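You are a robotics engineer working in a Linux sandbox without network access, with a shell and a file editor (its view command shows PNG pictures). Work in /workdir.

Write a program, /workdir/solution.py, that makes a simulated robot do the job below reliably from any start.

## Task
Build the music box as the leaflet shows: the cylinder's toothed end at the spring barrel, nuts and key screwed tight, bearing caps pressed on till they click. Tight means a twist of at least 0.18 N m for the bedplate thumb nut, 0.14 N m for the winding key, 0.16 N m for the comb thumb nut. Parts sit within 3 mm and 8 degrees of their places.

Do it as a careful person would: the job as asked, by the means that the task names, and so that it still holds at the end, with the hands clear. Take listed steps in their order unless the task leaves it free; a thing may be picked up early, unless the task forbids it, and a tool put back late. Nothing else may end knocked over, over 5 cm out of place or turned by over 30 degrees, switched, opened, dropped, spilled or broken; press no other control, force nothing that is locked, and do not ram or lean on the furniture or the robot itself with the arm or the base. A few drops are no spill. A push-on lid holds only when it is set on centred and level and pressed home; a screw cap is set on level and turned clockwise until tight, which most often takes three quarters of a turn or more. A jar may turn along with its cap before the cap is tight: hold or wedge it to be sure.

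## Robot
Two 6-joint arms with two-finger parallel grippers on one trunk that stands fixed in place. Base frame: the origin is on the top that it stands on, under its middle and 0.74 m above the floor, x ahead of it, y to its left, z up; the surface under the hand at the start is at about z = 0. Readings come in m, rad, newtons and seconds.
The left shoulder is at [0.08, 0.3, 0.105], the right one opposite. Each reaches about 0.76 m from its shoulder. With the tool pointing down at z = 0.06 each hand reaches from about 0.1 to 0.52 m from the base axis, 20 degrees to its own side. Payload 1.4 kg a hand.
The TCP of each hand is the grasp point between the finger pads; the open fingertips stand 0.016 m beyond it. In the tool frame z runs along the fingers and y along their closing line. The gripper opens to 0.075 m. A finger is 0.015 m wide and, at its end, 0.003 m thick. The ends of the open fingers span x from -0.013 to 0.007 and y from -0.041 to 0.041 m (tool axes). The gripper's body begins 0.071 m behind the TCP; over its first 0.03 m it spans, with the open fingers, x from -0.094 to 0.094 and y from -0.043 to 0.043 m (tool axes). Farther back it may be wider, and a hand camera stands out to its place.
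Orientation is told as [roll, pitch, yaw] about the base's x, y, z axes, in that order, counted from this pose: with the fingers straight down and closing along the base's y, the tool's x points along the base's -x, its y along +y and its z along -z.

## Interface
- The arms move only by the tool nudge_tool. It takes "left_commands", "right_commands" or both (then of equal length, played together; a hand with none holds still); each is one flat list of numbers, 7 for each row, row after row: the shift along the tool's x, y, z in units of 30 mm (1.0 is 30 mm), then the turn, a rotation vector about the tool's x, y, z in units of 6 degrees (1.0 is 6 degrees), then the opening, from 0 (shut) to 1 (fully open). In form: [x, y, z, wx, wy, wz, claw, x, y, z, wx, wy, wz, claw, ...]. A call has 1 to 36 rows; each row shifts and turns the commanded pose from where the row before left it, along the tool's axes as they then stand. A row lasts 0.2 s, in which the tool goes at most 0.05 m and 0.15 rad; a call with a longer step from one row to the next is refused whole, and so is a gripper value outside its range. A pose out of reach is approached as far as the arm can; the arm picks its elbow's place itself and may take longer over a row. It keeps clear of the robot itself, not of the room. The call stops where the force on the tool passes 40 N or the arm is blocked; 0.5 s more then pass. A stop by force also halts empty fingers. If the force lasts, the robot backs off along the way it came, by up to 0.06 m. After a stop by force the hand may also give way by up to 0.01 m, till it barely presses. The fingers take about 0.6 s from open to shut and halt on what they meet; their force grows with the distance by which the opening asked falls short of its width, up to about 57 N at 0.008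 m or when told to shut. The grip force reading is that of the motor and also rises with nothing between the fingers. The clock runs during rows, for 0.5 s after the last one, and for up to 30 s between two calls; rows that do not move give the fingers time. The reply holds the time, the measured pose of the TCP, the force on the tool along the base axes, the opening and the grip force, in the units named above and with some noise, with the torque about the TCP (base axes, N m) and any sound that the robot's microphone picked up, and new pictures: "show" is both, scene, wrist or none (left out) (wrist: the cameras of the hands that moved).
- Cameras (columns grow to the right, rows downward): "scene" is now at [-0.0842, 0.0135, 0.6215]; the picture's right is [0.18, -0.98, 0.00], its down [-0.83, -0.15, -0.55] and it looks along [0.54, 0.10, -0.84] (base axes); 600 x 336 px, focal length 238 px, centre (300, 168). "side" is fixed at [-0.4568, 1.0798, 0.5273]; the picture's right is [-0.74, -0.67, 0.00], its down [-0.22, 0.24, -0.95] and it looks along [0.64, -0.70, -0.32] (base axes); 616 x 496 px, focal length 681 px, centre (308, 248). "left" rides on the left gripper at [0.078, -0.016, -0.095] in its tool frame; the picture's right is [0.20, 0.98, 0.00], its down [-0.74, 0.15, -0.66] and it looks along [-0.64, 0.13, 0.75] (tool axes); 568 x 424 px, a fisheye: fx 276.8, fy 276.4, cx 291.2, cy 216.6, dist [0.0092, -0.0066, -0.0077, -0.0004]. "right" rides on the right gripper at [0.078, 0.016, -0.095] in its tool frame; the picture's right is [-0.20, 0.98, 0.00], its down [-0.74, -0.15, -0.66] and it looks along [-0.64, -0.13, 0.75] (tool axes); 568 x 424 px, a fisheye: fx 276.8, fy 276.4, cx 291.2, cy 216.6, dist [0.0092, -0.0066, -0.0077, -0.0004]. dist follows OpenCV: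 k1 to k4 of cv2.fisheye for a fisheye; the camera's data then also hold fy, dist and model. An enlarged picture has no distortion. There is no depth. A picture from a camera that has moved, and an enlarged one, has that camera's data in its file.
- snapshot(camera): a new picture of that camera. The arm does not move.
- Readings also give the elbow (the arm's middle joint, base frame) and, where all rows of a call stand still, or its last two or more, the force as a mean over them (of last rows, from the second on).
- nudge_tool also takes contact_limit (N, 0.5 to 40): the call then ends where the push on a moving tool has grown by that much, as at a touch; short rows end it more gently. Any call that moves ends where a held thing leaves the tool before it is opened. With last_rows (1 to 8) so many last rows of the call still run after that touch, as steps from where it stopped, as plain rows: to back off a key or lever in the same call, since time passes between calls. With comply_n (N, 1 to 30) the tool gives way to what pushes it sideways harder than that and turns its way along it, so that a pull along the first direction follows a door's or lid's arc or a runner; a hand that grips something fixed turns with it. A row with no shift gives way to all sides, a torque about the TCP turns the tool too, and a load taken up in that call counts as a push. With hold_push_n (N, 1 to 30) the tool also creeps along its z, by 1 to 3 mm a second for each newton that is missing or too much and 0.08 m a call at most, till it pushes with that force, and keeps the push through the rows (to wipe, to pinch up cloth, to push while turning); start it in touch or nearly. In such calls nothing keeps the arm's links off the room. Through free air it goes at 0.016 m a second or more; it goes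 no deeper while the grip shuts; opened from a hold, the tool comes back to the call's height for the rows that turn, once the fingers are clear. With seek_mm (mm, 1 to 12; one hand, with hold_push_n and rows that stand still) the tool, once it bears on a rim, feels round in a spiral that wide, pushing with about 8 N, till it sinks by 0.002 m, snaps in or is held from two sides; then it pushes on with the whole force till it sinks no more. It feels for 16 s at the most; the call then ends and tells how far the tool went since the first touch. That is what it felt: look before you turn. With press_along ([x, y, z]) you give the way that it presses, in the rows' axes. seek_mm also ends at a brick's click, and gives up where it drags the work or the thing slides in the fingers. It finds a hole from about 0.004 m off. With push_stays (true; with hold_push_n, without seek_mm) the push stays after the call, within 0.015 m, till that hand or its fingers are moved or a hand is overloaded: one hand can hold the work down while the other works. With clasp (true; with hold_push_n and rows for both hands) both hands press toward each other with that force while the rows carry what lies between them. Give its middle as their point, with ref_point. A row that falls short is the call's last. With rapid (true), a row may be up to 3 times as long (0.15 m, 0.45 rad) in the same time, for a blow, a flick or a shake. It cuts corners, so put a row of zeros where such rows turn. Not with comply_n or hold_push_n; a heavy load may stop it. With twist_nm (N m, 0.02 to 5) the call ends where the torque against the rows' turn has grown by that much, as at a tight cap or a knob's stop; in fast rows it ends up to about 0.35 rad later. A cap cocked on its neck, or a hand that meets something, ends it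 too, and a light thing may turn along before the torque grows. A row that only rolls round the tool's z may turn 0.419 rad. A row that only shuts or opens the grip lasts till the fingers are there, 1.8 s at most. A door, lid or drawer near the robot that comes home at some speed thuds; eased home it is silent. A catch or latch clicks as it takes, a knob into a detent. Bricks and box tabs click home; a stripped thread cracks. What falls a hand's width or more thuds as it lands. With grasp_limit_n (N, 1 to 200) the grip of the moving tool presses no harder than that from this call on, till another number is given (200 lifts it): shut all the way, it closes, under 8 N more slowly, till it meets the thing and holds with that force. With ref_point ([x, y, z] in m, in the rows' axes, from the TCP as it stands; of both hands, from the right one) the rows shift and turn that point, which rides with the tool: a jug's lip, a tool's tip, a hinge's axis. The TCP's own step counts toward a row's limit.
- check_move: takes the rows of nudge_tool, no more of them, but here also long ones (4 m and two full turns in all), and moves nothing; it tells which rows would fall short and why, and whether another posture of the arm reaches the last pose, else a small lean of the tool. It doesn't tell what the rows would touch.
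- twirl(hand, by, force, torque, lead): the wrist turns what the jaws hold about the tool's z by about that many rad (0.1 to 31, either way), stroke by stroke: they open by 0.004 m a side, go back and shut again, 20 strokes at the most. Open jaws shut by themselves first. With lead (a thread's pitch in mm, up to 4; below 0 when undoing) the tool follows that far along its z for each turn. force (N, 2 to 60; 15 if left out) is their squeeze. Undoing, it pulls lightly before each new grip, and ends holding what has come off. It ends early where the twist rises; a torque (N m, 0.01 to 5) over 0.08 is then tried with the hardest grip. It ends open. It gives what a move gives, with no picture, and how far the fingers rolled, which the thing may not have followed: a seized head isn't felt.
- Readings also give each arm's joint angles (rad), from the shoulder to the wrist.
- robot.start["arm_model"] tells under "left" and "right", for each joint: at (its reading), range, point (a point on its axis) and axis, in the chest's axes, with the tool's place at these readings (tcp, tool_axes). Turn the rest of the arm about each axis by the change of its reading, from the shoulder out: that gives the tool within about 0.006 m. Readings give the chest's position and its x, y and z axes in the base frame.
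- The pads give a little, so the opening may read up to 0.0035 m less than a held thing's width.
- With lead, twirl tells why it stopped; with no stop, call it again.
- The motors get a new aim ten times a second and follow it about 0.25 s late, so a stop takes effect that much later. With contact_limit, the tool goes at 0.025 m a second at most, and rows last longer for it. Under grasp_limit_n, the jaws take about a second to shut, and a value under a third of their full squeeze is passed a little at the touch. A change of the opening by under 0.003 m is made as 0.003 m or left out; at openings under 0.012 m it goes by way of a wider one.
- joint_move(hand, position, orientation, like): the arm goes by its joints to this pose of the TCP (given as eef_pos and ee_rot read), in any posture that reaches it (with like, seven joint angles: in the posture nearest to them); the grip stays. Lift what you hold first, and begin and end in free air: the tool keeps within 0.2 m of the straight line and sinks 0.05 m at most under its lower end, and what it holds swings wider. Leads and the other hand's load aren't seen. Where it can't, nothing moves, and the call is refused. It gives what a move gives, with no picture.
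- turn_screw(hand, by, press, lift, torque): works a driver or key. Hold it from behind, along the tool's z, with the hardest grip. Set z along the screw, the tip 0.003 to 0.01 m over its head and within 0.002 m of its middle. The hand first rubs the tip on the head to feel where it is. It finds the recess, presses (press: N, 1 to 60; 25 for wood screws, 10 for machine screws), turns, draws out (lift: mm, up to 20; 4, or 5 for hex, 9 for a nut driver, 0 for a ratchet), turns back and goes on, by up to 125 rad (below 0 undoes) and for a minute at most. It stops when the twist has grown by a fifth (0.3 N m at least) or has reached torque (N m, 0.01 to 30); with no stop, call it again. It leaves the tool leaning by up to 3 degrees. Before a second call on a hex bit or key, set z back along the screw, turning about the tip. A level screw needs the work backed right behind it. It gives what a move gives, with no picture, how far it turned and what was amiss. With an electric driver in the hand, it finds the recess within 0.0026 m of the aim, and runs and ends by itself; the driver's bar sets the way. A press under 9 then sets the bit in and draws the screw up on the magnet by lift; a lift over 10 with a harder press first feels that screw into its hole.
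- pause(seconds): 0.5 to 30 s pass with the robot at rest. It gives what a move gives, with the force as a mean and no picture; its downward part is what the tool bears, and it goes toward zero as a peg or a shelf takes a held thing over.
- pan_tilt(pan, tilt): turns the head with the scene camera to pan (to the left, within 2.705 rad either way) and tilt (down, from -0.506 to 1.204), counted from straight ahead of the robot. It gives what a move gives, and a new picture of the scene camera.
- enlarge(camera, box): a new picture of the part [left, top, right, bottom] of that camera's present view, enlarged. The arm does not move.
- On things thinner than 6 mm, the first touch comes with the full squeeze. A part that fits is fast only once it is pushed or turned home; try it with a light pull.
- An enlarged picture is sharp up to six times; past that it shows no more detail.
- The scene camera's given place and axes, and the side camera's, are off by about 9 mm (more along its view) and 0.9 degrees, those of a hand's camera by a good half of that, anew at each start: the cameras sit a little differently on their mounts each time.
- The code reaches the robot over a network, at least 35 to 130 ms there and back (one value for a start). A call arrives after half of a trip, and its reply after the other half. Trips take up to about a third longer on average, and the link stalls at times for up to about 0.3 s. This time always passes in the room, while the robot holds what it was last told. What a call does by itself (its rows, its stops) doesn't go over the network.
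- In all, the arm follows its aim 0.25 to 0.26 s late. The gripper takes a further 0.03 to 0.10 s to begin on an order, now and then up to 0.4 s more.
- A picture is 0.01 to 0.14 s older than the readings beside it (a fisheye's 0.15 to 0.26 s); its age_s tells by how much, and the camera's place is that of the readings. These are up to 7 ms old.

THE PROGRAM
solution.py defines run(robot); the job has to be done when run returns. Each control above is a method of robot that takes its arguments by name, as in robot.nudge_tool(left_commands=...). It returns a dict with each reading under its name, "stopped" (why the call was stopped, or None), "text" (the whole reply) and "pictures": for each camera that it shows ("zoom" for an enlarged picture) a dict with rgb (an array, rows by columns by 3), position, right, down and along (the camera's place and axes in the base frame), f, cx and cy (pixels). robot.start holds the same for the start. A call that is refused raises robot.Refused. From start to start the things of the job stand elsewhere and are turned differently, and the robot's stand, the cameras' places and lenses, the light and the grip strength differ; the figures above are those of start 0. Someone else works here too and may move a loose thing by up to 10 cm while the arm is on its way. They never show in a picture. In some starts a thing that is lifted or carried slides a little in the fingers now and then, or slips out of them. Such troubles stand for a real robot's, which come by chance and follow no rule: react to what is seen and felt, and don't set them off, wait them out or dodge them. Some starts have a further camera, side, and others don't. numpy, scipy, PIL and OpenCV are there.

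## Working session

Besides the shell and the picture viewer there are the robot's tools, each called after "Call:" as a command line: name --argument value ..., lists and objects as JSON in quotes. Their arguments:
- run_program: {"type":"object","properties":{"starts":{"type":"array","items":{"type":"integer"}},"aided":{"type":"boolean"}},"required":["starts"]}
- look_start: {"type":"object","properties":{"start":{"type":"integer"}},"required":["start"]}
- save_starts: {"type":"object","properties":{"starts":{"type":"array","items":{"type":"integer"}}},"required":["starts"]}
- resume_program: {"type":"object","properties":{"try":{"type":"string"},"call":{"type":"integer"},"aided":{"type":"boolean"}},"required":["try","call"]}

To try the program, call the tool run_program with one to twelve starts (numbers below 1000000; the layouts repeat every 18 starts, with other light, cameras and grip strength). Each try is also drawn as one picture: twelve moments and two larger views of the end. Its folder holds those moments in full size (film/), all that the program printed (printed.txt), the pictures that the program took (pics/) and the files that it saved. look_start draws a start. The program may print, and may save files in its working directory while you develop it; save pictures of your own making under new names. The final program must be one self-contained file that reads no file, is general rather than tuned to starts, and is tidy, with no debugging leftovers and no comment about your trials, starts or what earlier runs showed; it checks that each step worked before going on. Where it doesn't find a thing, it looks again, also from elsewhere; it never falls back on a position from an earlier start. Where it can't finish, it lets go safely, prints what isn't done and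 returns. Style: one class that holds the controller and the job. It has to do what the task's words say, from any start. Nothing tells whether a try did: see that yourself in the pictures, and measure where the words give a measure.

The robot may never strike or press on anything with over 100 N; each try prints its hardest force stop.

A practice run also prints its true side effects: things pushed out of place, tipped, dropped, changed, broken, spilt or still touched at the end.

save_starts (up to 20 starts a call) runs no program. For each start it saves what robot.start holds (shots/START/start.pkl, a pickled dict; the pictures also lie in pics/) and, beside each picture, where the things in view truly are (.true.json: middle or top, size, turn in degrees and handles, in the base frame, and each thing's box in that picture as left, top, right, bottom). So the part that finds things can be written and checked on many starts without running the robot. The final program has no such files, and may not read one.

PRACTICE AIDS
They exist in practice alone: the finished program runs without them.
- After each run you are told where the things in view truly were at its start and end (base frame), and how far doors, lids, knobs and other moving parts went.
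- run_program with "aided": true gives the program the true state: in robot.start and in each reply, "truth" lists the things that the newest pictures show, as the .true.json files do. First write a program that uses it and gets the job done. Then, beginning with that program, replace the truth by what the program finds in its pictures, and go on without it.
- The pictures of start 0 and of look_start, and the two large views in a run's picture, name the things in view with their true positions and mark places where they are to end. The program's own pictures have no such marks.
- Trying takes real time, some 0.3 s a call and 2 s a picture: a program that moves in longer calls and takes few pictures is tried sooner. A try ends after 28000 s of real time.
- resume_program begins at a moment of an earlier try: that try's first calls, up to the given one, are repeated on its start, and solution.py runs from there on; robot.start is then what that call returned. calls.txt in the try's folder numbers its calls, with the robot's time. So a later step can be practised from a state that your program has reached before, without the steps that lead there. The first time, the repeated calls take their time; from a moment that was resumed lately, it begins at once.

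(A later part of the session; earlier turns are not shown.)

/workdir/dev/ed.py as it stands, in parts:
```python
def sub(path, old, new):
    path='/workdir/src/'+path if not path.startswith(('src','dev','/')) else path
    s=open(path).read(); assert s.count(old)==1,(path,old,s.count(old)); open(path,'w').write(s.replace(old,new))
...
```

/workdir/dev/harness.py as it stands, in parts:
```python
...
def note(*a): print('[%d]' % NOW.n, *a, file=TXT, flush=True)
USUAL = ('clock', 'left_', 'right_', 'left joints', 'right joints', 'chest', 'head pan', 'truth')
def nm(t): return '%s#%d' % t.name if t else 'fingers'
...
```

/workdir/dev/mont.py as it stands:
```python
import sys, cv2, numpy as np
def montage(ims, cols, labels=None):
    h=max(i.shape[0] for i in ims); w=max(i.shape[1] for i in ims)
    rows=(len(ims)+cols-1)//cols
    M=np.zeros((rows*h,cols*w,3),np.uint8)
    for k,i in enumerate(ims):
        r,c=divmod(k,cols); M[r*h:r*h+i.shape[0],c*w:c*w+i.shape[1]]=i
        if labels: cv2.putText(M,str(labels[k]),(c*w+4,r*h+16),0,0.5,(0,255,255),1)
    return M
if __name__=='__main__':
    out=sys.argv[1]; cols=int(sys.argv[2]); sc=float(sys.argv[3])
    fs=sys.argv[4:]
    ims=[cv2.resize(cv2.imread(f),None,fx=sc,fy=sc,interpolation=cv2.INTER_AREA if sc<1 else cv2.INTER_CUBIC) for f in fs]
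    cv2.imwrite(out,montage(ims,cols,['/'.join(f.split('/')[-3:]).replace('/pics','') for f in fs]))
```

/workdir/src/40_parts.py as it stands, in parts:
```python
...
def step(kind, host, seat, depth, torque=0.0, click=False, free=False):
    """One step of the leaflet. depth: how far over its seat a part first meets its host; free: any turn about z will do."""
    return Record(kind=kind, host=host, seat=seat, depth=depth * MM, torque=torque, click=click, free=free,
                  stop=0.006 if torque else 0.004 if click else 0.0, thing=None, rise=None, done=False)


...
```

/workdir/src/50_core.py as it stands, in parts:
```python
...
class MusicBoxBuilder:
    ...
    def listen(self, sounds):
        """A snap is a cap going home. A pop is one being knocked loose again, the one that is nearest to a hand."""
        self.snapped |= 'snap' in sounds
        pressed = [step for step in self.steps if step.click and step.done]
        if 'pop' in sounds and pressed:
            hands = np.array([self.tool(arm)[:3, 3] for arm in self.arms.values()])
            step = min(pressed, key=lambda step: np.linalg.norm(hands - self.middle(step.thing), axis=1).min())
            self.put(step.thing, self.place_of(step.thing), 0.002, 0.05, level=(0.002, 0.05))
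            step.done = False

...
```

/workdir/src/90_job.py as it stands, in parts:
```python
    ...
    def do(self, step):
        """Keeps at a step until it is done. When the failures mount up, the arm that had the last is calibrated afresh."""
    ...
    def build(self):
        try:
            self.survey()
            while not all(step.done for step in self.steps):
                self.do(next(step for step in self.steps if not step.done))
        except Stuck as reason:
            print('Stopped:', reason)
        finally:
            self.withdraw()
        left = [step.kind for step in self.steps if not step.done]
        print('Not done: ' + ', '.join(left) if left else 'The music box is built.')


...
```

```bash
cd /workdir; cat dev/brief.py; grep -n "CHECKPOINT\|DROP\|STUCK" runs/048_start720/trace.txt | cut -c1-120 | head -70
```

```text
"""brief.py RUNPREFIX : one line per run with the notable events"""
import sys,glob,re
for r in sorted(glob.glob('/workdir/runs/%s*'%sys.argv[1])):
    try: L=open(r+'/trace.txt').read().split('\n')
    except OSError: continue
    out=[]; t0=0; ev=[]; name='survey'
    for l in L:
        m=re.match(r'\[(\d+)\] CHECKPOINT (?:before )?(.*) clock ([\d.]+)',l)
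        if m:
            t=float(m[3])
            if ev or t-t0>200: out.append('%s %.0fs: %s'%(name,t-t0,' '.join(ev[:12])+(' ..%d'%len(ev) if len(ev)>12 else '')))
            name,t0,ev='%s@%s'%(m[2],m[1]),t,[]; continue
        n=re.match(r'\[(\d+)\]',l); n=n[1] if n else ''
        for pat,w in (('MISS (\w)\w+ ([\w ]+)#\d+ share ([\d.]+)',r'miss:\2:\3'),('\] FAILED.*\(\'(\w+)\', \d+\)\]',r'FAIL:\1'),('lower False','catch'),('sits (False|None)',r'sits\1'),('line_up False','nolineup'),
                      ('INSPECT (\w+)',r'insp\1'),('SCREW False','SCREWFALSE'),('heard: (?!snap)(.*)',r'HEARD:\1'),('left the tool','LEFT'),('TEXT stopped(?!.*(twist|torque|left the tool))','STOP'),('out of reach','reach'),('GONE \w+ ([\w ]+)',r'gone:\1'),('CRASH','CRASH'),('set down','relay'),('\] DROP','DROP'),('STUCK','STUCK'),(r'FOUND (\w)\w+ [\w ]+#\d+ ([\d.]+) .* ([\d.]+) *\] up .* (-?[\d.]+) *\]',r'found:\1\2,z\3,up\4')):
            m=re.search(pat,l)
            if m and not (name=='survey' and w[:4] in ('miss','gone','foun')): ev.append(m.expand(w).replace(' ','_')+'@'+n)
    print(r.split('/')[-1],'%.0fs'%t0,name if not name.startswith('end') else ''); [print('   ',o) for o in out]
63:[198] CHECKPOINT before 0 bedplate clock 118.7 real 378
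72:[211] DROP bedplate#1 [47.33 36.25  9.01]
101:[242] CHECKPOINT before 1 bedplate nut clock 187.1 real 470
110:[255] DROP bedplate nut#11 [33.84 24.52 11.27]
148:[298] CHECKPOINT before 2 bedplate nut clock 254.0 real 630
168:[315] DROP bedplate nut#11 [25.64 16.8  11.99]
270:[421] CHECKPOINT before 3 cylinder clock 466.4 real 947
348:[514] CHECKPOINT before 4 cap clock 595.0 real 1127
357:[528] DROP cap#10 [25.67 36.27 13.06]
476:[614] CHECKPOINT before 5 cap clock 733.7 real 1319
568:[666] CHECKPOINT before 6 comb clock 819.4 real 1437
617:[694] CHECKPOINT before 7 comb nut clock 866.6 real 1501
710:[747] CHECKPOINT before 8 comb nut clock 935.8 real 1629
763:[777] CHECKPOINT before 9 governor clock 974.2 real 1694
781:[789] DROP governor#4 [43.33 -9.5  14.01]
848:[834] CHECKPOINT before 10 barrel clock 1041.1 real 1806
869:[849] DROP barrel#5 [38.51 39.13  9.7 ]
977:[918] CHECKPOINT before 4 cap clock 1149.2 real 1980
1034:[948] CHECKPOINT before 5 cap clock 1185.1 real 2049
1091:[979] CHECKPOINT before 4 cap clock 1219.0 real 2121
1136:[1002] CHECKPOINT before 5 cap clock 1245.7 real 2174
1198:[1039] CHECKPOINT before 4 cap clock 1286.1 real 2266
1249:[1066] CHECKPOINT before 5 cap clock 1318.9 real 2339
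1308:[1098] CHECKPOINT before 4 cap clock 1354.7 real 2414
1358:[1124] CHECKPOINT before 5 cap clock 1385.7 real 2476
1413:[1154] CHECKPOINT before 4 cap clock 1420.5 real 2547
1461:[1178] CHECKPOINT before 5 cap clock 1450.0 real 2606
1519:[1211] CHECKPOINT before 4 cap clock 1489.2 real 2679
1575:[1241] CHECKPOINT before 5 cap clock 1523.8 real 2746
1623:[1267] CHECKPOINT before 4 cap clock 1553.6 real 2804
1671:[1293] CHECKPOINT before 5 cap clock 1583.4 real 2854
1722:[1320] CHECKPOINT before 4 cap clock 1614.2 real 2916
1767:[1342] CHECKPOINT before 5 cap clock 1640.5 real 2969
1815:[1367] CHECKPOINT before 4 cap clock 1670.1 real 3032
1881:[1400] CHECKPOINT before 5 cap clock 1709.5 real 3106
1925:[1422] CHECKPOINT before 4 cap clock 1735.0 real 3159
1975:[1448] CHECKPOINT before 5 cap clock 1766.1 real 3215
2030:[1479] CHECKPOINT before 4 cap clock 1800.4 real 3279
2088:[1510] CHECKPOINT before 5 cap clock 1837.1 real 3349
2134:[1534] CHECKPOINT before 4 cap clock 1865.1 real 3405
2189:[1565] CHECKPOINT before 5 cap clock 1902.0 real 3479
2250:[1598] CHECKPOINT before 4 cap clock 1940.0 real 3563
2331:[1640] CHECKPOINT before 5 cap clock 1990.5 real 3667
2388:[1671] CHECKPOINT before 4 cap clock 2025.9 real 3736
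2433:[1694] CHECKPOINT before 5 cap clock 2053.8 real 3788
2477:[1717] CHECKPOINT before 4 cap clock 2080.1 real 3840
2528:[1744] CHECKPOINT before 5 cap clock 2113.2 real 3906
2591:[1780] CHECKPOINT before 4 cap clock 2154.5 real 3985
2643:[1809] CHECKPOINT before 5 cap clock 2188.6 real 4040
2692:[1836] CHECKPOINT before 4 cap clock 2219.5 real 4092
2743:[1863] CHECKPOINT before 5 cap clock 2251.9 real 4148
2817:[1904] CHECKPOINT before 4 cap clock 2299.6 real 4226
2864:[1927] CHECKPOINT before 5 cap clock 2328.5 real 4277
2917:[1956] CHECKPOINT before 4 cap clock 2363.3 real 4337
2966:[1981] CHECKPOINT before 5 cap clock 2393.6 real 4396
3025:[2015] CHECKPOINT before 4 cap clock 2431.5 real 4456
3080:[2043] CHECKPOINT before 5 cap clock 2465.6 real 4509
3145:[2083] CHECKPOINT before 4 cap clock 2510.5 real 4573
3194:[2108] CHECKPOINT before 5 cap clock 2541.1 real 4616
3241:[2133] CHECKPOINT before 4 cap clock 2569.8 real 4662
3294:[2159] CHECKPOINT before 5 cap clock 2600.6 real 4711
3345:[2186] CHECKPOINT before 4 cap clock 2632.9 real 4767
3392:[2209] CHECKPOINT before 5 cap clock 2662.0 real 4814
3455:[2246] CHECKPOINT before 4 cap clock 2704.9 real 4877
3521:[2283] CHECKPOINT before 5 cap clock 2747.3 real 4940
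3569:[2307] CHECKPOINT before 4 cap clock 2776.7 real 4991
3616:[2330] CHECKPOINT before 5 cap clock 2805.3 real 5044
3669:[2360] CHECKPOINT before 4 cap clock 2840.2 real 5104
3731:[2395] CHECKPOINT before 5 cap clock 2880.3 real 5160
3787:[2426] CHECKPOINT before 4 cap clock 2916.2 real 5216
```

```bash
cd /workdir; grep -n "DROP" runs/048_start723/trace.txt | tail -2; sed -n '745,812p' runs/048_start723/trace.txt | cut -c1-160; echo ......; grep -n "DROP" runs/048_start727/trace.txt | tail -2;  sed -n '1015,1052p' runs/048_start727/trace.txt | cut -c1-160
```

```text
688:[811] DROP fan#6 [ 38.85 -12.44   7.46]
794:[944] DROP large bell#14 [28.56 26.76 12.15]
[883]   see l key#7 0.66 n258 s1.9 [ -0.5  -4.5  -0.  -32.2  35.2  30.1]
[885]   see l key#7 0.68 n255 s1.9 [-1.5  0.1 -0.6  5.6 -4.3 -2.6]
[886]   settle 1 calls 0.2 [ 0.  -0.3  1. ]
[887]   settle 0 calls 0.8 [-0.6 -1.   0.8]
[891]   see l key#7 0.56 n197 s1.7 [ -1.4   0.7   0.2 -66.8  38.4 -13.1]
[891] took True 0.0408 [-0.7 -0.2 -3.7]
[891] ADVANCE key clock 1171
[893]   see l key#7 0.56 n197 s0.6 [-0.1 -0.   0.1 -6.9  4.8 -5.8]
[893] set down key#7
[895]   see l key#7 0.63 n195 s1.5 [ -0.3  -0.2   0.1  -5.6 -13.8  -7. ]
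[896]   settle 1 calls 0.4 [-0.9 -1.7 -1.1]
[900]   see l key#7 0.75 n253 s1.9 [-0.9 -2.1  1.6  2.6 -4.4 84.5]
[900] plan key#7 [33. 50.  1.] 0.1s left lean 10 -> [0.4  0.39 0.06];
[902]   see l key#7 0.50 n290 s1.0 [-1.  -0.1 -0.6  1.5  3.5 22.7]
[904]   see l key#7 0.55 n282 s0.9 [ 0.3 -0.6 -0.4 -0.4  1.5 -5.1]
[904]   settle 0 calls 0.9 [ 2.7 -1.2  3.7]
[908]   settle 3 calls 1.2 [1.3 0.9 0.1]
[912]   see l key#7 0.57 n152 s1.0 [ -0.4  -0.   -0.3 -15.5   9.7  -9.1]
[912] took True 0.0126 [ 0.5 -0.6 -3.3]
[914]   see l base#0 0.96 n167 s1.4 [ 0.7  1.5  0.   2.2 -2.7  3.9]
[914]   see l bedplate#1 0.95 n77 s0.8 [-0.1 -0.1 -0.2 -0.1  0.9 -1. ]
[914]   see l key#7 0.62 n156 s0.5 [-0.   0.1 -0.1  3.5  4.9 -0.9]
[919]   settle 5 calls 1.0 [ 0.7  0.4 -0.8]
[921]   see l base#0 0.96 n157 s1.1 [-0.   0.8 -0.3  1.2 -0.2  2.7]
[921]   see l bedplate#1 0.94 n63 s0.8 [-0.1 -0.1 -0.2 -0.5  0.7 -0.9]
[921]   see l key#7 0.73 n143 s0.9 [ -0.   -0.    0.   -1.2  -2.8 -10. ]
[923]   settle 2 calls 0.9 [0.8 0.3 0.2]
[925]   see l base#0 0.95 n152 s0.4 [ 0.  -0.   0.1  0.6 -0.8 -0.6]
[925]   see l bedplate#1 0.93 n61 s0.6 [-0.  -0.  -0.1 -0.3  0.4 -1.1]
[925]   see l key#7 0.69 n145 s0.5 [ 0.  -0.   0.   0.9 -2.8 -5. ]
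[925]   settle 0 calls 0.9 [0.8 0.1 0.2]
[925] line_up True
[928]   bear 3: 2.4 [5.3 2.7 4.3]
[928] lower True [ 0.5 -0.1 17.3 -6.6  7.  38.1] -> [ 0.7  0.8  2.4  0.2 -0.9  4.9] [5.3 2.7 4.3]
[929]   bear 0: 2.6 [5.4 3.1 0.8]
[932]   see l base#0 0.93 n180 s0.8 [ 0.4  0.8 -0.1  1.2 -1.4  1.7]
[932]   see l bedplate#1 0.98 n56 s0.7 [-0.  -0.1 -0.2 -1.   0.3  0.1]
[932]   see l key#7 0.65 n287 s1.9 [ 0.2  0.2 -2.7  1.5  4.2 26.4]
[932] sits True [0.   0.09 3.59] [1. 3.]
[932] DONE 12 key
[932] CHECKPOINT before 13 large bell clock 1229.1 real 2027
[932] ADVANCE large bell clock 1229
[932] plan large bell#14 [17. 26.  1.] 0.0s left lean 20 -> [0.46 0.35 0.07];
[934]   see l large bell#14 0.70 n152 s1.7 [-2.  -1.2  1.1 -4.4  2.8  0. ]
[936]   see l large bell#14 0.71 n159 s1.6 [-0.9  0.2  0.9 -3.8  3.2  0.2]
[936]   settle 0 calls 0.7 [-0.1  0.2  3.7]
[938]   settle 1 calls 0.7 [ 0.8  0.1 -0.1]
[942]   see l large bell#14 0.66 n93 s0.3 [-0.2 -0.1 -0.   6.1 -1.3 -0.1]
[942] took True 0.0128 [-0.1  1.3 -3.5]
[944] DROP large bell#14 [28.56 26.76 12.15]
[946] FAILED [('advance', 2089), ('insert', 1874)]
[946] ADVANCE large bell clock 1250
[973]   see s base#0 0.85 n455 s0.7 [-0.5 -0.2  0.6 -0.1  0.   0.3]
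[974]     try large bell#14 [27. 27.  1.] [ 0.    0.75 -0.66] table q 0.20 share 0.85
[997]   see s base#0 0.87 n352 s0.5 [-0.1  0.1  0.   0.5  0.4 -0.5]
[1012]     try large bell#14 [27. 26.  1.] [ 0.    0.75 -0.66] table q 0.27 share 0.76
[1124]   see s base#0 0.85 n429 s1.2 [-0.8 -0.5  1.1 -0.4 -0.6 -0. ]
[1138]   see s base#0 0.84 n424 s0.6 [-0.2 -0.1  0.2  0.5  0.8  0.4]
[1139]     try large bell#14 [27. 26.  1.] [ 0.    0.75 -0.66] table q 0.29 share 0.82
[1170]     try large bell#14 [27. 26.  1.] [ 0.    0.75 -0.66] table q 0.22 share 0.71
[1206]     try large bell#14 [27. 26.  1.] [ 0.    0.75 -0.66] table q 0.22 share 0.74
[1263] STUCK too many calls
[1263] CHECKPOINT before 13 large bell clock 1467.7 real 2749
[1263] ADVANCE large bell clock 1468
[1266]   see s base#0 0.84 n449 s0.5 [-0.3 -0.2  0.3  0.1  0.2  0. ]
[1288]   see s base#0 0.87 n352 s0.4 [ 0.1  0.  -0.1  0.3  0.5 -0.5]
[1304]     try large bell#14 [27. 26.  1.] [ 0.    0.75 -0.66] table q 0.26 share 0.72
[1411]   see s base#0 0.86 n429 s0.9 [-0.5 -0.3  0.7 -0.2 -0.2  0.1]
......
873:[914] DROP fan#6 [ 38.25 -35.21  12.09]
1038:[1120] DROP small bell#16 [ 49.12 -19.43  13.13]
[1097]   settle 5 calls 0.7 [0.5 0.5 0.7]
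[1099]   see r base#0 0.94 n224 s0.7 [ 0.7  0.2  0.2  1.  -2.   0.4]
[1099]   see r bedplate#1 0.98 n43 s1.3 [ 0.2  0.   0.2  0.9 -0.6 -1.9]
[1099]   see r middle bell#15 0.94 n125 s0.2 [-0.   0.  -0.  -0.5 -0.5  0. ]
[1100]   settle 1 calls 1.0 [0.5 0.6 1.5]
[1100] line_up True
[1103]   bear 3: -0.6 [4.9 3.6 4.6]
[1103] lower True [ -0.2  -0.   34.  -14.5   8.    5. ] -> [-0.4 -0.5 -0.6 -3.2 -3.6  6. ] [4.9 3.6 4.6]
[1104]   bear 0: -0.1 [6.3 4.7 0.4]
[1107]   see r base#0 0.87 n186 s0.9 [ 0.6  0.2 -0.4  0.1 -0.9  1. ]
[1107]   see r bedplate#1 0.97 n44 s1.3 [ 0.2 -0.   0.2  0.8 -0.8 -1.4]
[1107]   see r middle bell#15 0.84 n185 s0.6 [-0.6  0.2  0.2 -1.2 -0.7  0. ]
[1107] sits True [-0.19 -0.51  0.15] [-1. -1.]
[1107] DONE 14 middle bell
[1107] CHECKPOINT before 15 small bell clock 1522.5 real 2532
[1107] ADVANCE small bell clock 1522
[1107] plan small bell#16 [ 35. -51.   1.] 0.0s right lean 20 -> [ 0.46 -0.08  0.08];
[1109]   see r small bell#16 0.91 n182 s0.9 [ 0.1 -0.8  0.9 -4.4  0.9 -0.4]
[1111]   see r small bell#16 0.93 n185 s1.0 [-0.3 -0.4  0.8 -2.5  0.7 -0.7]
[1112]   settle 1 calls 0.2 [-0.5  0.4  0.3]
[1114]   settle 1 calls 1.0 [ 0.  -1.1  0.1]
[1118]   see r small bell#16 0.94 n98 s0.5 [-0.3  0.3  0.5  0.9  5.   0.1]
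[1118] took True 0.0126 [-0.1 -1.2 -2.8]
[1120] DROP small bell#16 [ 49.12 -19.43  13.13]
[1121] TEXT heard: thud
[1122] FAILED [('advance', 2089), ('insert', 1874)]
[1122] ADVANCE small bell clock 1545
[1141]   see s base#0 0.86 n372 s0.8 [-0.5  0.1  0.6 -0.5 -0.   0.4]
[1161]   see s base#0 0.89 n379 s0.6 [-0.2 -0.1  0.3 -0.8  0.2  0.3]
[1262]     try small bell#16 [48. -7.  4.] [0. 0. 1.] wood q 0.20 share 0.90
[1291]   see s base#0 0.93 n321 s0.6 [-0.3 -0.   0.4 -0.4 -0.4 -0. ]
[1311]   see s base#0 0.93 n412 s0.7 [-0.3  0.1  0.4 -0.4 -0.  -0.1]
[1338]   see s base#0 0.86 n312 s1.1 [-0.1 -0.2  0.  -0.5  0.6 -0.2]
[1438] STUCK too many calls
[1438] CHECKPOINT before 15 small bell clock 1742.9 real 3210
[1438] ADVANCE small bell clock 1743
[1441]   see s base#0 0.89 n372 s0.5 [-0.3  0.1  0.3 -0.3  0.2 -0. ]
[1461]   see s base#0 0.90 n382 s0.4 [-0.3  0.   0.3 -0.3  0.1  0.4]
```

```bash
cd /workdir; sed -n '869,1095p' runs/048_start720/trace.txt | grep -v "see . \(base\|bedplate\)\|settle\|try " | cut -c1-170 | head -150
```

```text
[849] DROP barrel#5 [38.51 39.13  9.7 ]
[850] TEXT stops so far: 1, the hardest at 46 N
[851] TEXT stops so far: 1, the hardest at 46 N
[851] FAILED [('advance', 2089), ('insert', 1874)]
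[851] ADVANCE barrel clock 1069
[852] TEXT stops so far: 1, the hardest at 46 N
[860]   see l barrel#5 0.92 n103 s0.4 [ 0.   0.3 -1.   0.8  2.   0. ]
[860] FOUND left barrel#5 0.80 [35.64 37.82  1.2 ] up [-0.  0.  1.]
[860] plan barrel#5 [36. 38.  1.] 0.1s left lean 0 -> [0.41 0.17 0.03];
[861] TEXT stops so far: 1, the hardest at 46 N
[863]   see l barrel#5 0.84 n206 s2.1 [ 2.5 -1.5 -1.1 -1.9 -3.9 -1.1]
[864] TEXT stops so far: 1, the hardest at 46 N
[866]   see l barrel#5 0.85 n206 s0.8 [-0.  -0.2  0.6  2.  -3.9 -0.2]
[867] TEXT stops so far: 1, the hardest at 46 N
[868] TEXT stops so far: 1, the hardest at 46 N
[869] TEXT stops so far: 1, the hardest at 46 N
[870] TEXT stops so far: 1, the hardest at 46 N
[871] TEXT stops so far: 1, the hardest at 46 N
[872]   see l barrel#5 0.94 n133 s0.3 [-0.1  0.   0.2 -0.5  1.9 -0. ]
[872] took True 0.0428 [-0.2 -0.1 -4.2]
[873] TEXT stops so far: 1, the hardest at 46 N
[874] TEXT stops so far: 1, the hardest at 46 N
[875]   see l barrel#5 0.88 n133 s0.3 [ 0.1  0.   0.1 -0.8 -0.9 -0. ]
[876] TEXT stops so far: 1, the hardest at 46 N
[877] TEXT stops so far: 1, the hardest at 46 N
[878] TEXT stops so far: 1, the hardest at 46 N
[879] TEXT stops so far: 1, the hardest at 46 N
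[880] TEXT stops so far: 1, the hardest at 46 N
[881] TEXT stops so far: 1, the hardest at 46 N
[882]   see l barrel#5 0.93 n133 s0.3 [ 0.   0.   0.1 -0.9  0.2 -0. ]
[883] TEXT stops so far: 1, the hardest at 46 N
[884] TEXT stops so far: 1, the hardest at 46 N
[885] TEXT stops so far: 1, the hardest at 46 N
[886] TEXT stops so far: 1, the hardest at 46 N
[887] TEXT stops so far: 1, the hardest at 46 N
[888] TEXT stops so far: 1, the hardest at 46 N
[889]   see l barrel#5 0.92 n133 s0.2 [ 0.  -0.   0.  -0.3  0.3 -0. ]
[890] TEXT stops so far: 1, the hardest at 46 N
[891] TEXT stops so far: 1, the hardest at 46 N
[892] TEXT stops so far: 1, the hardest at 46 N
[893] TEXT stops so far: 1, the hardest at 46 N
[894] TEXT stops so far: 1, the hardest at 46 N
[894] line_up True
[895] TEXT stops so far: 1, the hardest at 46 N
[896] TEXT stops so far: 1, the hardest at 46 N
[897] TEXT heard: pop
[897] TEXT stops so far: 1, the hardest at 46 N
[897]   bear 3: 6.8 [ 5.5 -1.9  6.7]
[898] TEXT stops so far: 1, the hardest at 46 N
[898]   bear 6: 6.7 [ 5.2 -3.4  9.1]
[899] TEXT stops so far: 1, the hardest at 46 N
[899]   bear 9: 6.4 [ 4.5 -1.5 12.9]
[899] lower False [ 0.6 -0.3 41.7 -7.4 -9.5 84.9] -> [  0.6   0.7   6.4  -7.  -15.6  22.9] [ 4.5 -1.5 12.9]
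[900] TEXT stops so far: 1, the hardest at 46 N
[900]   bear 0: 6.7 [ 4.6 -1.6  1.6]
[901] TEXT heard: snap
[901] TEXT stops so far: 1, the hardest at 46 N
[902]   see l barrel#5 0.93 n133 s0.2 [-0.  -0.   0.  -1.4  1.3  0. ]
[903] TEXT stops so far: 1, the hardest at 46 N
[904] TEXT stops so far: 1, the hardest at 46 N
[905] TEXT stops so far: 1, the hardest at 46 N
[906] TEXT stops so far: 1, the hardest at 46 N
[907]   see l barrel#5 0.93 n133 s0.2 [-0.  -0.  -0.  -0.8  1.1 -0. ]
[908] TEXT stops so far: 1, the hardest at 46 N
[909] TEXT stops so far: 1, the hardest at 46 N
[910] TEXT stops so far: 1, the hardest at 46 N
[911]   see l barrel#5 0.92 n133 s0.2 [-0.  -0.   0.  -0.7  1.2 -0. ]
[911] line_up True
[912] TEXT stops so far: 1, the hardest at 46 N
[913] TEXT stops so far: 1, the hardest at 46 N
[914] TEXT stops so far: 1, the hardest at 46 N
[914]   bear 3: 0.2 [ 0.9 -1.   7.9]
[914] lower True [  0.1  -0.2  41.5  -3.1 -11.7 -50.1] -> [ 0.6  0.7  0.2 -2.2 -8.4 31.7] [ 0.9 -1.   7.9]
[915] TEXT stops so far: 1, the hardest at 46 N
[915]   bear 0: 0.1 [ 2.8 -1.8  5.4]
[916] TEXT stops so far: 1, the hardest at 46 N
[917] TEXT stops so far: 1, the hardest at 46 N
[918]   see l barrel#5 0.87 n152 s0.6 [ 0.4 -0.3 -0.4  5.1  1.5 -0.1]
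[918] sits True [ 0.25  0.39 -0.36] [4. 1.]
[918] DONE 10 barrel
[918] CHECKPOINT before 4 cap clock 1149.2 real 1980
[918] ADVANCE cap clock 1149
[918] plan cap#13 [39. 14.  8.] 0.0s left lean 20 -> [0.39 0.14 0.07];
[919] TEXT stops so far: 1, the hardest at 46 N
[920]   see l cap#13 0.96 n150 s0.7 [ -0.9   0.1  -0.9  -6.3  -1.5 -22.8]
[921] TEXT stops so far: 1, the hardest at 46 N
[922]   see l cap#13 0.93 n158 s1.2 [ 0.5  1.4 -0.  -0.5  3.1 -1. ]
[923] TEXT stops so far: 1, the hardest at 46 N
[924] TEXT stops so far: 1, the hardest at 46 N
[925] TEXT stops so far: 1, the hardest at 46 N
[926] TEXT stops so far: 1, the hardest at 46 N
[927] TEXT stops so far: 1, the hardest at 46 N
[928] TEXT heard: pop
[928] TEXT stops so far: 1, the hardest at 46 N
[929]   see l cap#13 0.95 n88 s0.6 [0.1 0.1 0.6 0.8 4.9 5.3]
[929] took True 0.0342 [-5.1  1.9 -2.9]
[930] TEXT stops so far: 1, the hardest at 46 N
[931]   see l cap#13 0.96 n88 s0.5 [0.  0.1 0.1 6.3 2.9 1.6]
[932] TEXT stops so far: 1, the hardest at 46 N
[933] TEXT stops so far: 1, the hardest at 46 N
[934] TEXT stops so far: 1, the hardest at 46 N
[935] TEXT stops so far: 1, the hardest at 46 N
[936] TEXT stops so far: 1, the hardest at 46 N
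[937]   see l cap#13 0.92 n88 s0.2 [-0.   0.   0.   2.7  1.3  0.6]
[938] TEXT stops so far: 1, the hardest at 46 N
[939] TEXT stops so far: 1, the hardest at 46 N
[940]   see l cap#13 0.97 n88 s0.3 [0.  0.1 0.1 2.3 1.4 1. ]
[940] line_up True
[941] TEXT stops so far: 1, the hardest at 46 N
[941] lower True [ 0.7 -0.6 11.7 12.6 -3.2 -5.4] -> [-0.  -0.1  4.8 24.8 17.   0.6] [0.5 1.6 2. ]
[942] TEXT stops so far: 1, the hardest at 46 N
[942]   bear 6: 1.4 [-1.3  1.6  6.9]
[943] TEXT stops so far: 1, the hardest at 46 N
[943]   bear 10: 1.2 [-0.5  0.9 10.1]
[944] TEXT heard: snap
[944] TEXT stops so far: 1, the hardest at 46 N
[944]   bear 14: 0.2 [-2.2  2.9 13.9]
[945] TEXT stops so far: 1, the hardest at 46 N
[945]   bear 0: -0.2 [-2.8  2.8 -0.6]
[946] TEXT stops so far: 1, the hardest at 46 N
[947] TEXT stops so far: 1, the hardest at 46 N
[948]   see l cap#13 0.93 n156 s2.5 [-0.2  0.  -3.9  2.2  9.6 -2.6]
[948] sits True [-0.25 -0.26  0.45] [2. 7.]
[948] DONE 4 cap
[948] CHECKPOINT before 5 cap clock 1185.1 real 2049
[948] ADVANCE cap clock 1185
[948] plan cap#10 [39.  1.  8.] 0.0s left lean 20 -> [0.39 0.01 0.07];
[949] TEXT stops so far: 1, the hardest at 46 N
[951]   see l cap#10 0.93 n127 s0.4 [ 0.4 -0.2  0.5 -8.5 -2.2  6.6]
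[952] TEXT stops so far: 1, the hardest at 46 N
[954]   see l cap#10 0.88 n124 s0.8 [-0.5 -0.2 -0.1 -2.7 -2.5 12.1]
[955] TEXT stops so far: 1, the hardest at 46 N
[956] TEXT stops so far: 1, the hardest at 46 N
[957] TEXT stops so far: 1, the hardest at 46 N
[958] TEXT stops so far: 1, the hardest at 46 N
[959] TEXT heard: pop
[959] TEXT stops so far: 1, the hardest at 46 N
[960]   see l cap#10 0.95 n71 s1.4 [  0.1   0.3   2.  -14.2  -1.6   2. ]
[960] took True 0.0342 [-6.4  4.9 -3.2]
[961] TEXT stops so far: 1, the hardest at 46 N
[962]   MISS left cap#10 share 0.07 n 35
[962]   see l cap#10 0.93 n88 s0.8 [-0.   0.1 -2.3  0.1  1.4  0. ]
[963] TEXT stops so far: 1, the hardest at 46 N
[964] TEXT stops so far: 1, the hardest at 46 N
[965] TEXT stops so far: 1, the hardest at 46 N
[966] TEXT stops so far: 1, the hardest at 46 N
[967] TEXT stops so far: 1, the hardest at 46 N
[968] TEXT stops so far: 1, the hardest at 46 N
[969]   see l cap#10 0.93 n88 s0.1 [ 0.  -0.  -0.   1.9  0.6 -0.3]
[970] TEXT stops so far: 1, the hardest at 46 N
```

```bash
cd /workdir; n=$(grep -n "stops so far" runs/048_start720/trace.txt | head -1 | cut -d: -f1); sed -n "$((n-22)),$((n+8))p" runs/048_start720/trace.txt | cut -c1-220; echo; grep -c "heard: pop" runs/04[68]_*/trace.txt | grep -v ":0"; cat dev/calls.py; cat dev/two.py | head -20
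```

```text
[549]     try cap#10 [26. 48.  1.] [0. 0. 1.] table q 0.59 share 0.83
[549]     try cap#10 [26. 48.  1.] [-1.  0.  0.] table q 0.36 share 0.52
[549]     try cap#10 [26. 48.  1.] [ 0.  0. -1.] table q 0.42 share 0.67
[551]     try cap#10 [30. 56.  1.] [-1.  0.  0.] table q 0.64 share 0.97
[551]     try cap#10 [30. 56.  1.] [ 0.  0. -1.] table q 0.45 share 0.70
[557]   see l barrel#5 0.61 n78 s1.4 [-7.8 -5.2  2.  -6.6 26.6 -0. ]
[557] FOUND left barrel#5 0.43 [33.82 44.13  1.21] up [-0. -0.  1.]
[557]   see l cap#10 0.97 n70 s1.2 [ 0.2  0.4 -0.1 -4.1  8.   0. ]
[557] FOUND left cap#10 0.64 [27.95 50.05  0.84] up [-1. -0.  0.]
[557] FAILED [('take', 2230), ('take', 1706)]
[557] took False 0.0506 [ 0.7 -2.   2.1]
[557] ADVANCE cap clock 637
[557] plan cap#10 [28. 50.  1.] 5.1s left lean 38 -> [0.39 0.14 0.07];
[559]     try cap#10 [28. 50.  1.] [0. 0. 1.] table q 0.46 share 0.55
[559]     try cap#10 [28. 50.  1.] [-1.  0.  0.] table q 0.90 share 1.00
[559]     try cap#10 [28. 50.  1.] [ 0.  0. -1.] table q 0.37 share 0.44
[560]   see l cap#10 0.63 n146 s3.0 [   0.8   -2.2   -0.7    0.8    2.3 -259. ]
[562]     try cap#10 [28. 50.  1.] [0. 0. 1.] table q 0.57 share 0.81
[562]     try cap#10 [28. 50.  1.] [-1.  0.  0.] table q 0.72 share 0.89
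[562]     try cap#10 [28. 50.  1.] [ 0.  0. -1.] table q 0.37 share 0.59
[563]   see l cap#10 0.71 n136 s2.4 [  0.5  -0.5   2.   13.2   5.6 -32. ]
[564]   settle 1 calls 0.8 [-2.5 -1.1 -1.7]
[565] TEXT stops so far: 1, the hardest at 46 N
[565] TEXT stopped in row 3 (left hand): the force on the tool passed its limit at 46 N (the readings are from after the stop); the commanded pose is now the measured one
[566] TEXT stops so far: 1, the hardest at 46 N
[567] TEXT stops so far: 1, the hardest at 46 N
[568] TEXT stops so far: 1, the hardest at 46 N
[568] FAILED [('take', 2230), ('take', 1715)]
[568] took False 0.0506 [ 1.5 -1.  -4.5]
[568] ADVANCE cap clock 658
[568] plan cap#13 [13. 36.  1.] 5.3s left lean 38 -> [0.21 0.56 0.  ]; left lean 10 -> [0.39 0.14 0.07];

runs/046_start541/trace.txt:1
runs/048_start720/trace.txt:69
"""calls.py RUN hand a b : readings per call"""
import pickle,numpy as np,sys
np.set_printoptions(precision=3,suppress=True,linewidth=200)
L={e['n']:e for e in pickle.load(open('/workdir/runs/%s/log.pkl'%sys.argv[1],'rb'))}; h=sys.argv[2]
for n in range(int(sys.argv[3]),int(sys.argv[4])+1):
    e=L[n]
    if h+'_eef_pos' in e: G=e['tool'][h]; print(n,e['name'][:5],e['rows'],'%.1f'%e['clock'],G[:3,3],'z',G[:3,2].round(2),*[np.array(e[h+k]) for k in ('_wrist_force','_grip_width','_joint angles')], (e['stopped'] or '')[:40])
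"""two.py RUN:n,n RUN:n .. [-r] : show.py over several runs, one grid"""
import sys,os,subprocess,cv2,numpy as np,glob,pickle
from mont import montage
ims=[]; S=os.environ.get('S','400')
for a in sys.argv[1:]:
    if ':' not in a: continue
    r,ns=a.split(':'); r=r if '_' in r else os.path.basename(sorted(glob.glob('/workdir/runs/*_start%s'%r))[-1])
    log={e['n']:e for e in pickle.load(open('/workdir/runs/%s/log.pkl'%r,'rb'))}
    ns=[str(max(j for j in log if j<=int(n) and log[j]['pics'])) for n in ns.split(',')]
    subprocess.run(['python3','-W','ignore','/workdir/dev/show.py',r,*ns]+['-r']*('-r' in sys.argv),env=dict(os.environ,S=S,C='1'))
    im=cv2.imread('/workdir/dev/m1.png'); ims+=np.split(im,len(ns))
cv2.imwrite('/workdir/dev/m1.png',montage(ims,int(os.environ.get('C',4))))
```

```bash
cd /workdir; python3 -W ignore dev/two.py 048_start720:893,894,901,902 ; python3 -W ignore dev/calls.py 048_start720 left 893 902
```

```text
893 nudge 1 1119.0 [0.407 0.174 0.097] z [ 0.01 -0.01 -1.  ] [ 2.4 -0.7 -1.4] 0.0428 [ 0.428  0.405  0.     1.454  1.353  1.553 -1.602] 
894 nudge 1 1119.8 [0.407 0.174 0.097] z [ 0.01 -0.01 -1.  ] [ 3.5 -1.3 -0.9] 0.0428 [ 0.429  0.405  0.     1.454  1.353  1.555 -1.606] 
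895 nudge 4 1121.3 [0.407 0.174 0.086] z [-0.02  0.01 -1.  ] [0.8 1.1 0.5] 0.0428 [ 0.429  0.442  0.     1.449  1.358  1.557 -1.607] 
896 nudge 5 1123.1 [0.408 0.175 0.063] z [ 0.01 -0.   -1.  ] [ 7.1 -3.7  4. ] 0.043 [ 0.429  0.41   0.     1.583  1.216  1.557 -1.66 ] 
897 nudge 3 1124.3 [0.407 0.175 0.062] z [ 0.02 -0.   -1.  ] [ 5.5 -1.9  6.7] 0.0428 [ 0.429  0.405  0.     1.595  1.206  1.557 -1.667] 
898 nudge 3 1125.5 [0.407 0.175 0.062] z [ 0.01 -0.01 -1.  ] [ 5.2 -3.4  9.1] 0.0428 [ 0.429  0.405  0.     1.595  1.206  1.553 -1.667] 
899 nudge 3 1126.8 [0.407 0.175 0.062] z [ 0.01 -0.01 -1.  ] [ 4.5 -1.5 12.9] 0.0428 [ 0.429  0.405  0.     1.597  1.204  1.552 -1.665] 
900 nudge 5 1128.4 [0.408 0.175 0.062] z [ 0.02 -0.01 -1.  ] [ 4.6 -1.6  1.6] 0.0428 [ 0.429  0.403  0.     1.599  1.201  1.557 -1.665] 
901 nudge 10 1131.0 [0.403 0.176 0.103] z [-0.02  0.   -1.  ] [-5.6  2.6 -4.7] 0.0428 [ 0.429  0.403  0.     1.433  1.405  1.546 -1.691] 
```

View /workdir/dev/m1.png

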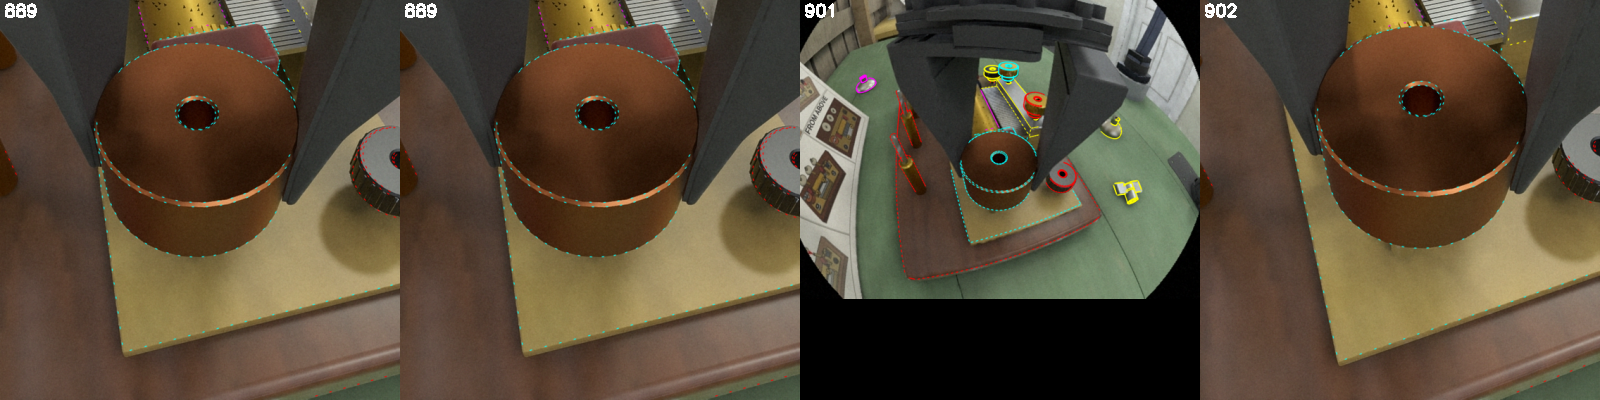

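```bash
cd /workdir; cp -r src dev/src_c12a; cd dev && python3 - <<'E'
from ed import *
sub('50_core.py','''        """A snap is a cap going home. A pop is one being knocked loose again, the one that is nearest to a hand."""
        self.snapped |= 'snap' in sounds
        pressed = [step for step in self.steps if step.click and step.done]
        if 'pop' in sounds and pressed:
''','''        """A snap is a cap going home. A pop is one coming loose again: the one that is held, or else the nearest."""
        self.snapped |= 'snap' in sounds
        pressed = [step for step in self.steps if step.click and step.done]
        if 'pop' in sounds and pressed and not any(arm.held and arm.held.kind == 'cap' for arm in self.arms.values()):
''')
sub('90_job.py','''            while not all(step.done for step in self.steps):
                self.do(next(step for step in self.steps if not step.done))
''','''            for _ in range(len(self.steps) + 6):
                if not all(step.done for step in self.steps):
                    self.do(next(step for step in self.steps if not step.done))
''')
sub('../dev/harness.py',"USUAL = ('clock',","USUAL = ('stops so far', 'clock',") if False else None
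E
sed -i "s/^USUAL = ('clock',/USUAL = ('stops so far', 'clock',/" /workdir/dev/harness.py; cd /workdir; cat dev/x_full.py; python3 dev/build.py x_full; timeout 500 python3 -W ignore dev/fake.py 1 4 2>&1 | tail -8 | cut -c1-200; python3 dev/build.py x_full; rm -rf runs/048_start723/p*.png runs/048_start727/p*.png runs/048_start731/p[1-9]*.png; df -h /workdir | tail -1
```

```text
def run(robot):
    s = Dev(robot)
    try: s.build()
    except Exception:
        import traceback; note('CRASH', traceback.format_exc()); raise
    finally: s.save('end')
1 30s (18) path 91 z 107/169 key: l20 l55 r10 /2.4
4 34s (18) path 86 z 106/183 cylinder: l40 T4; key: l0 l55 l0 /3.8
/dev/vda        252G   42G   41G  51% /
```

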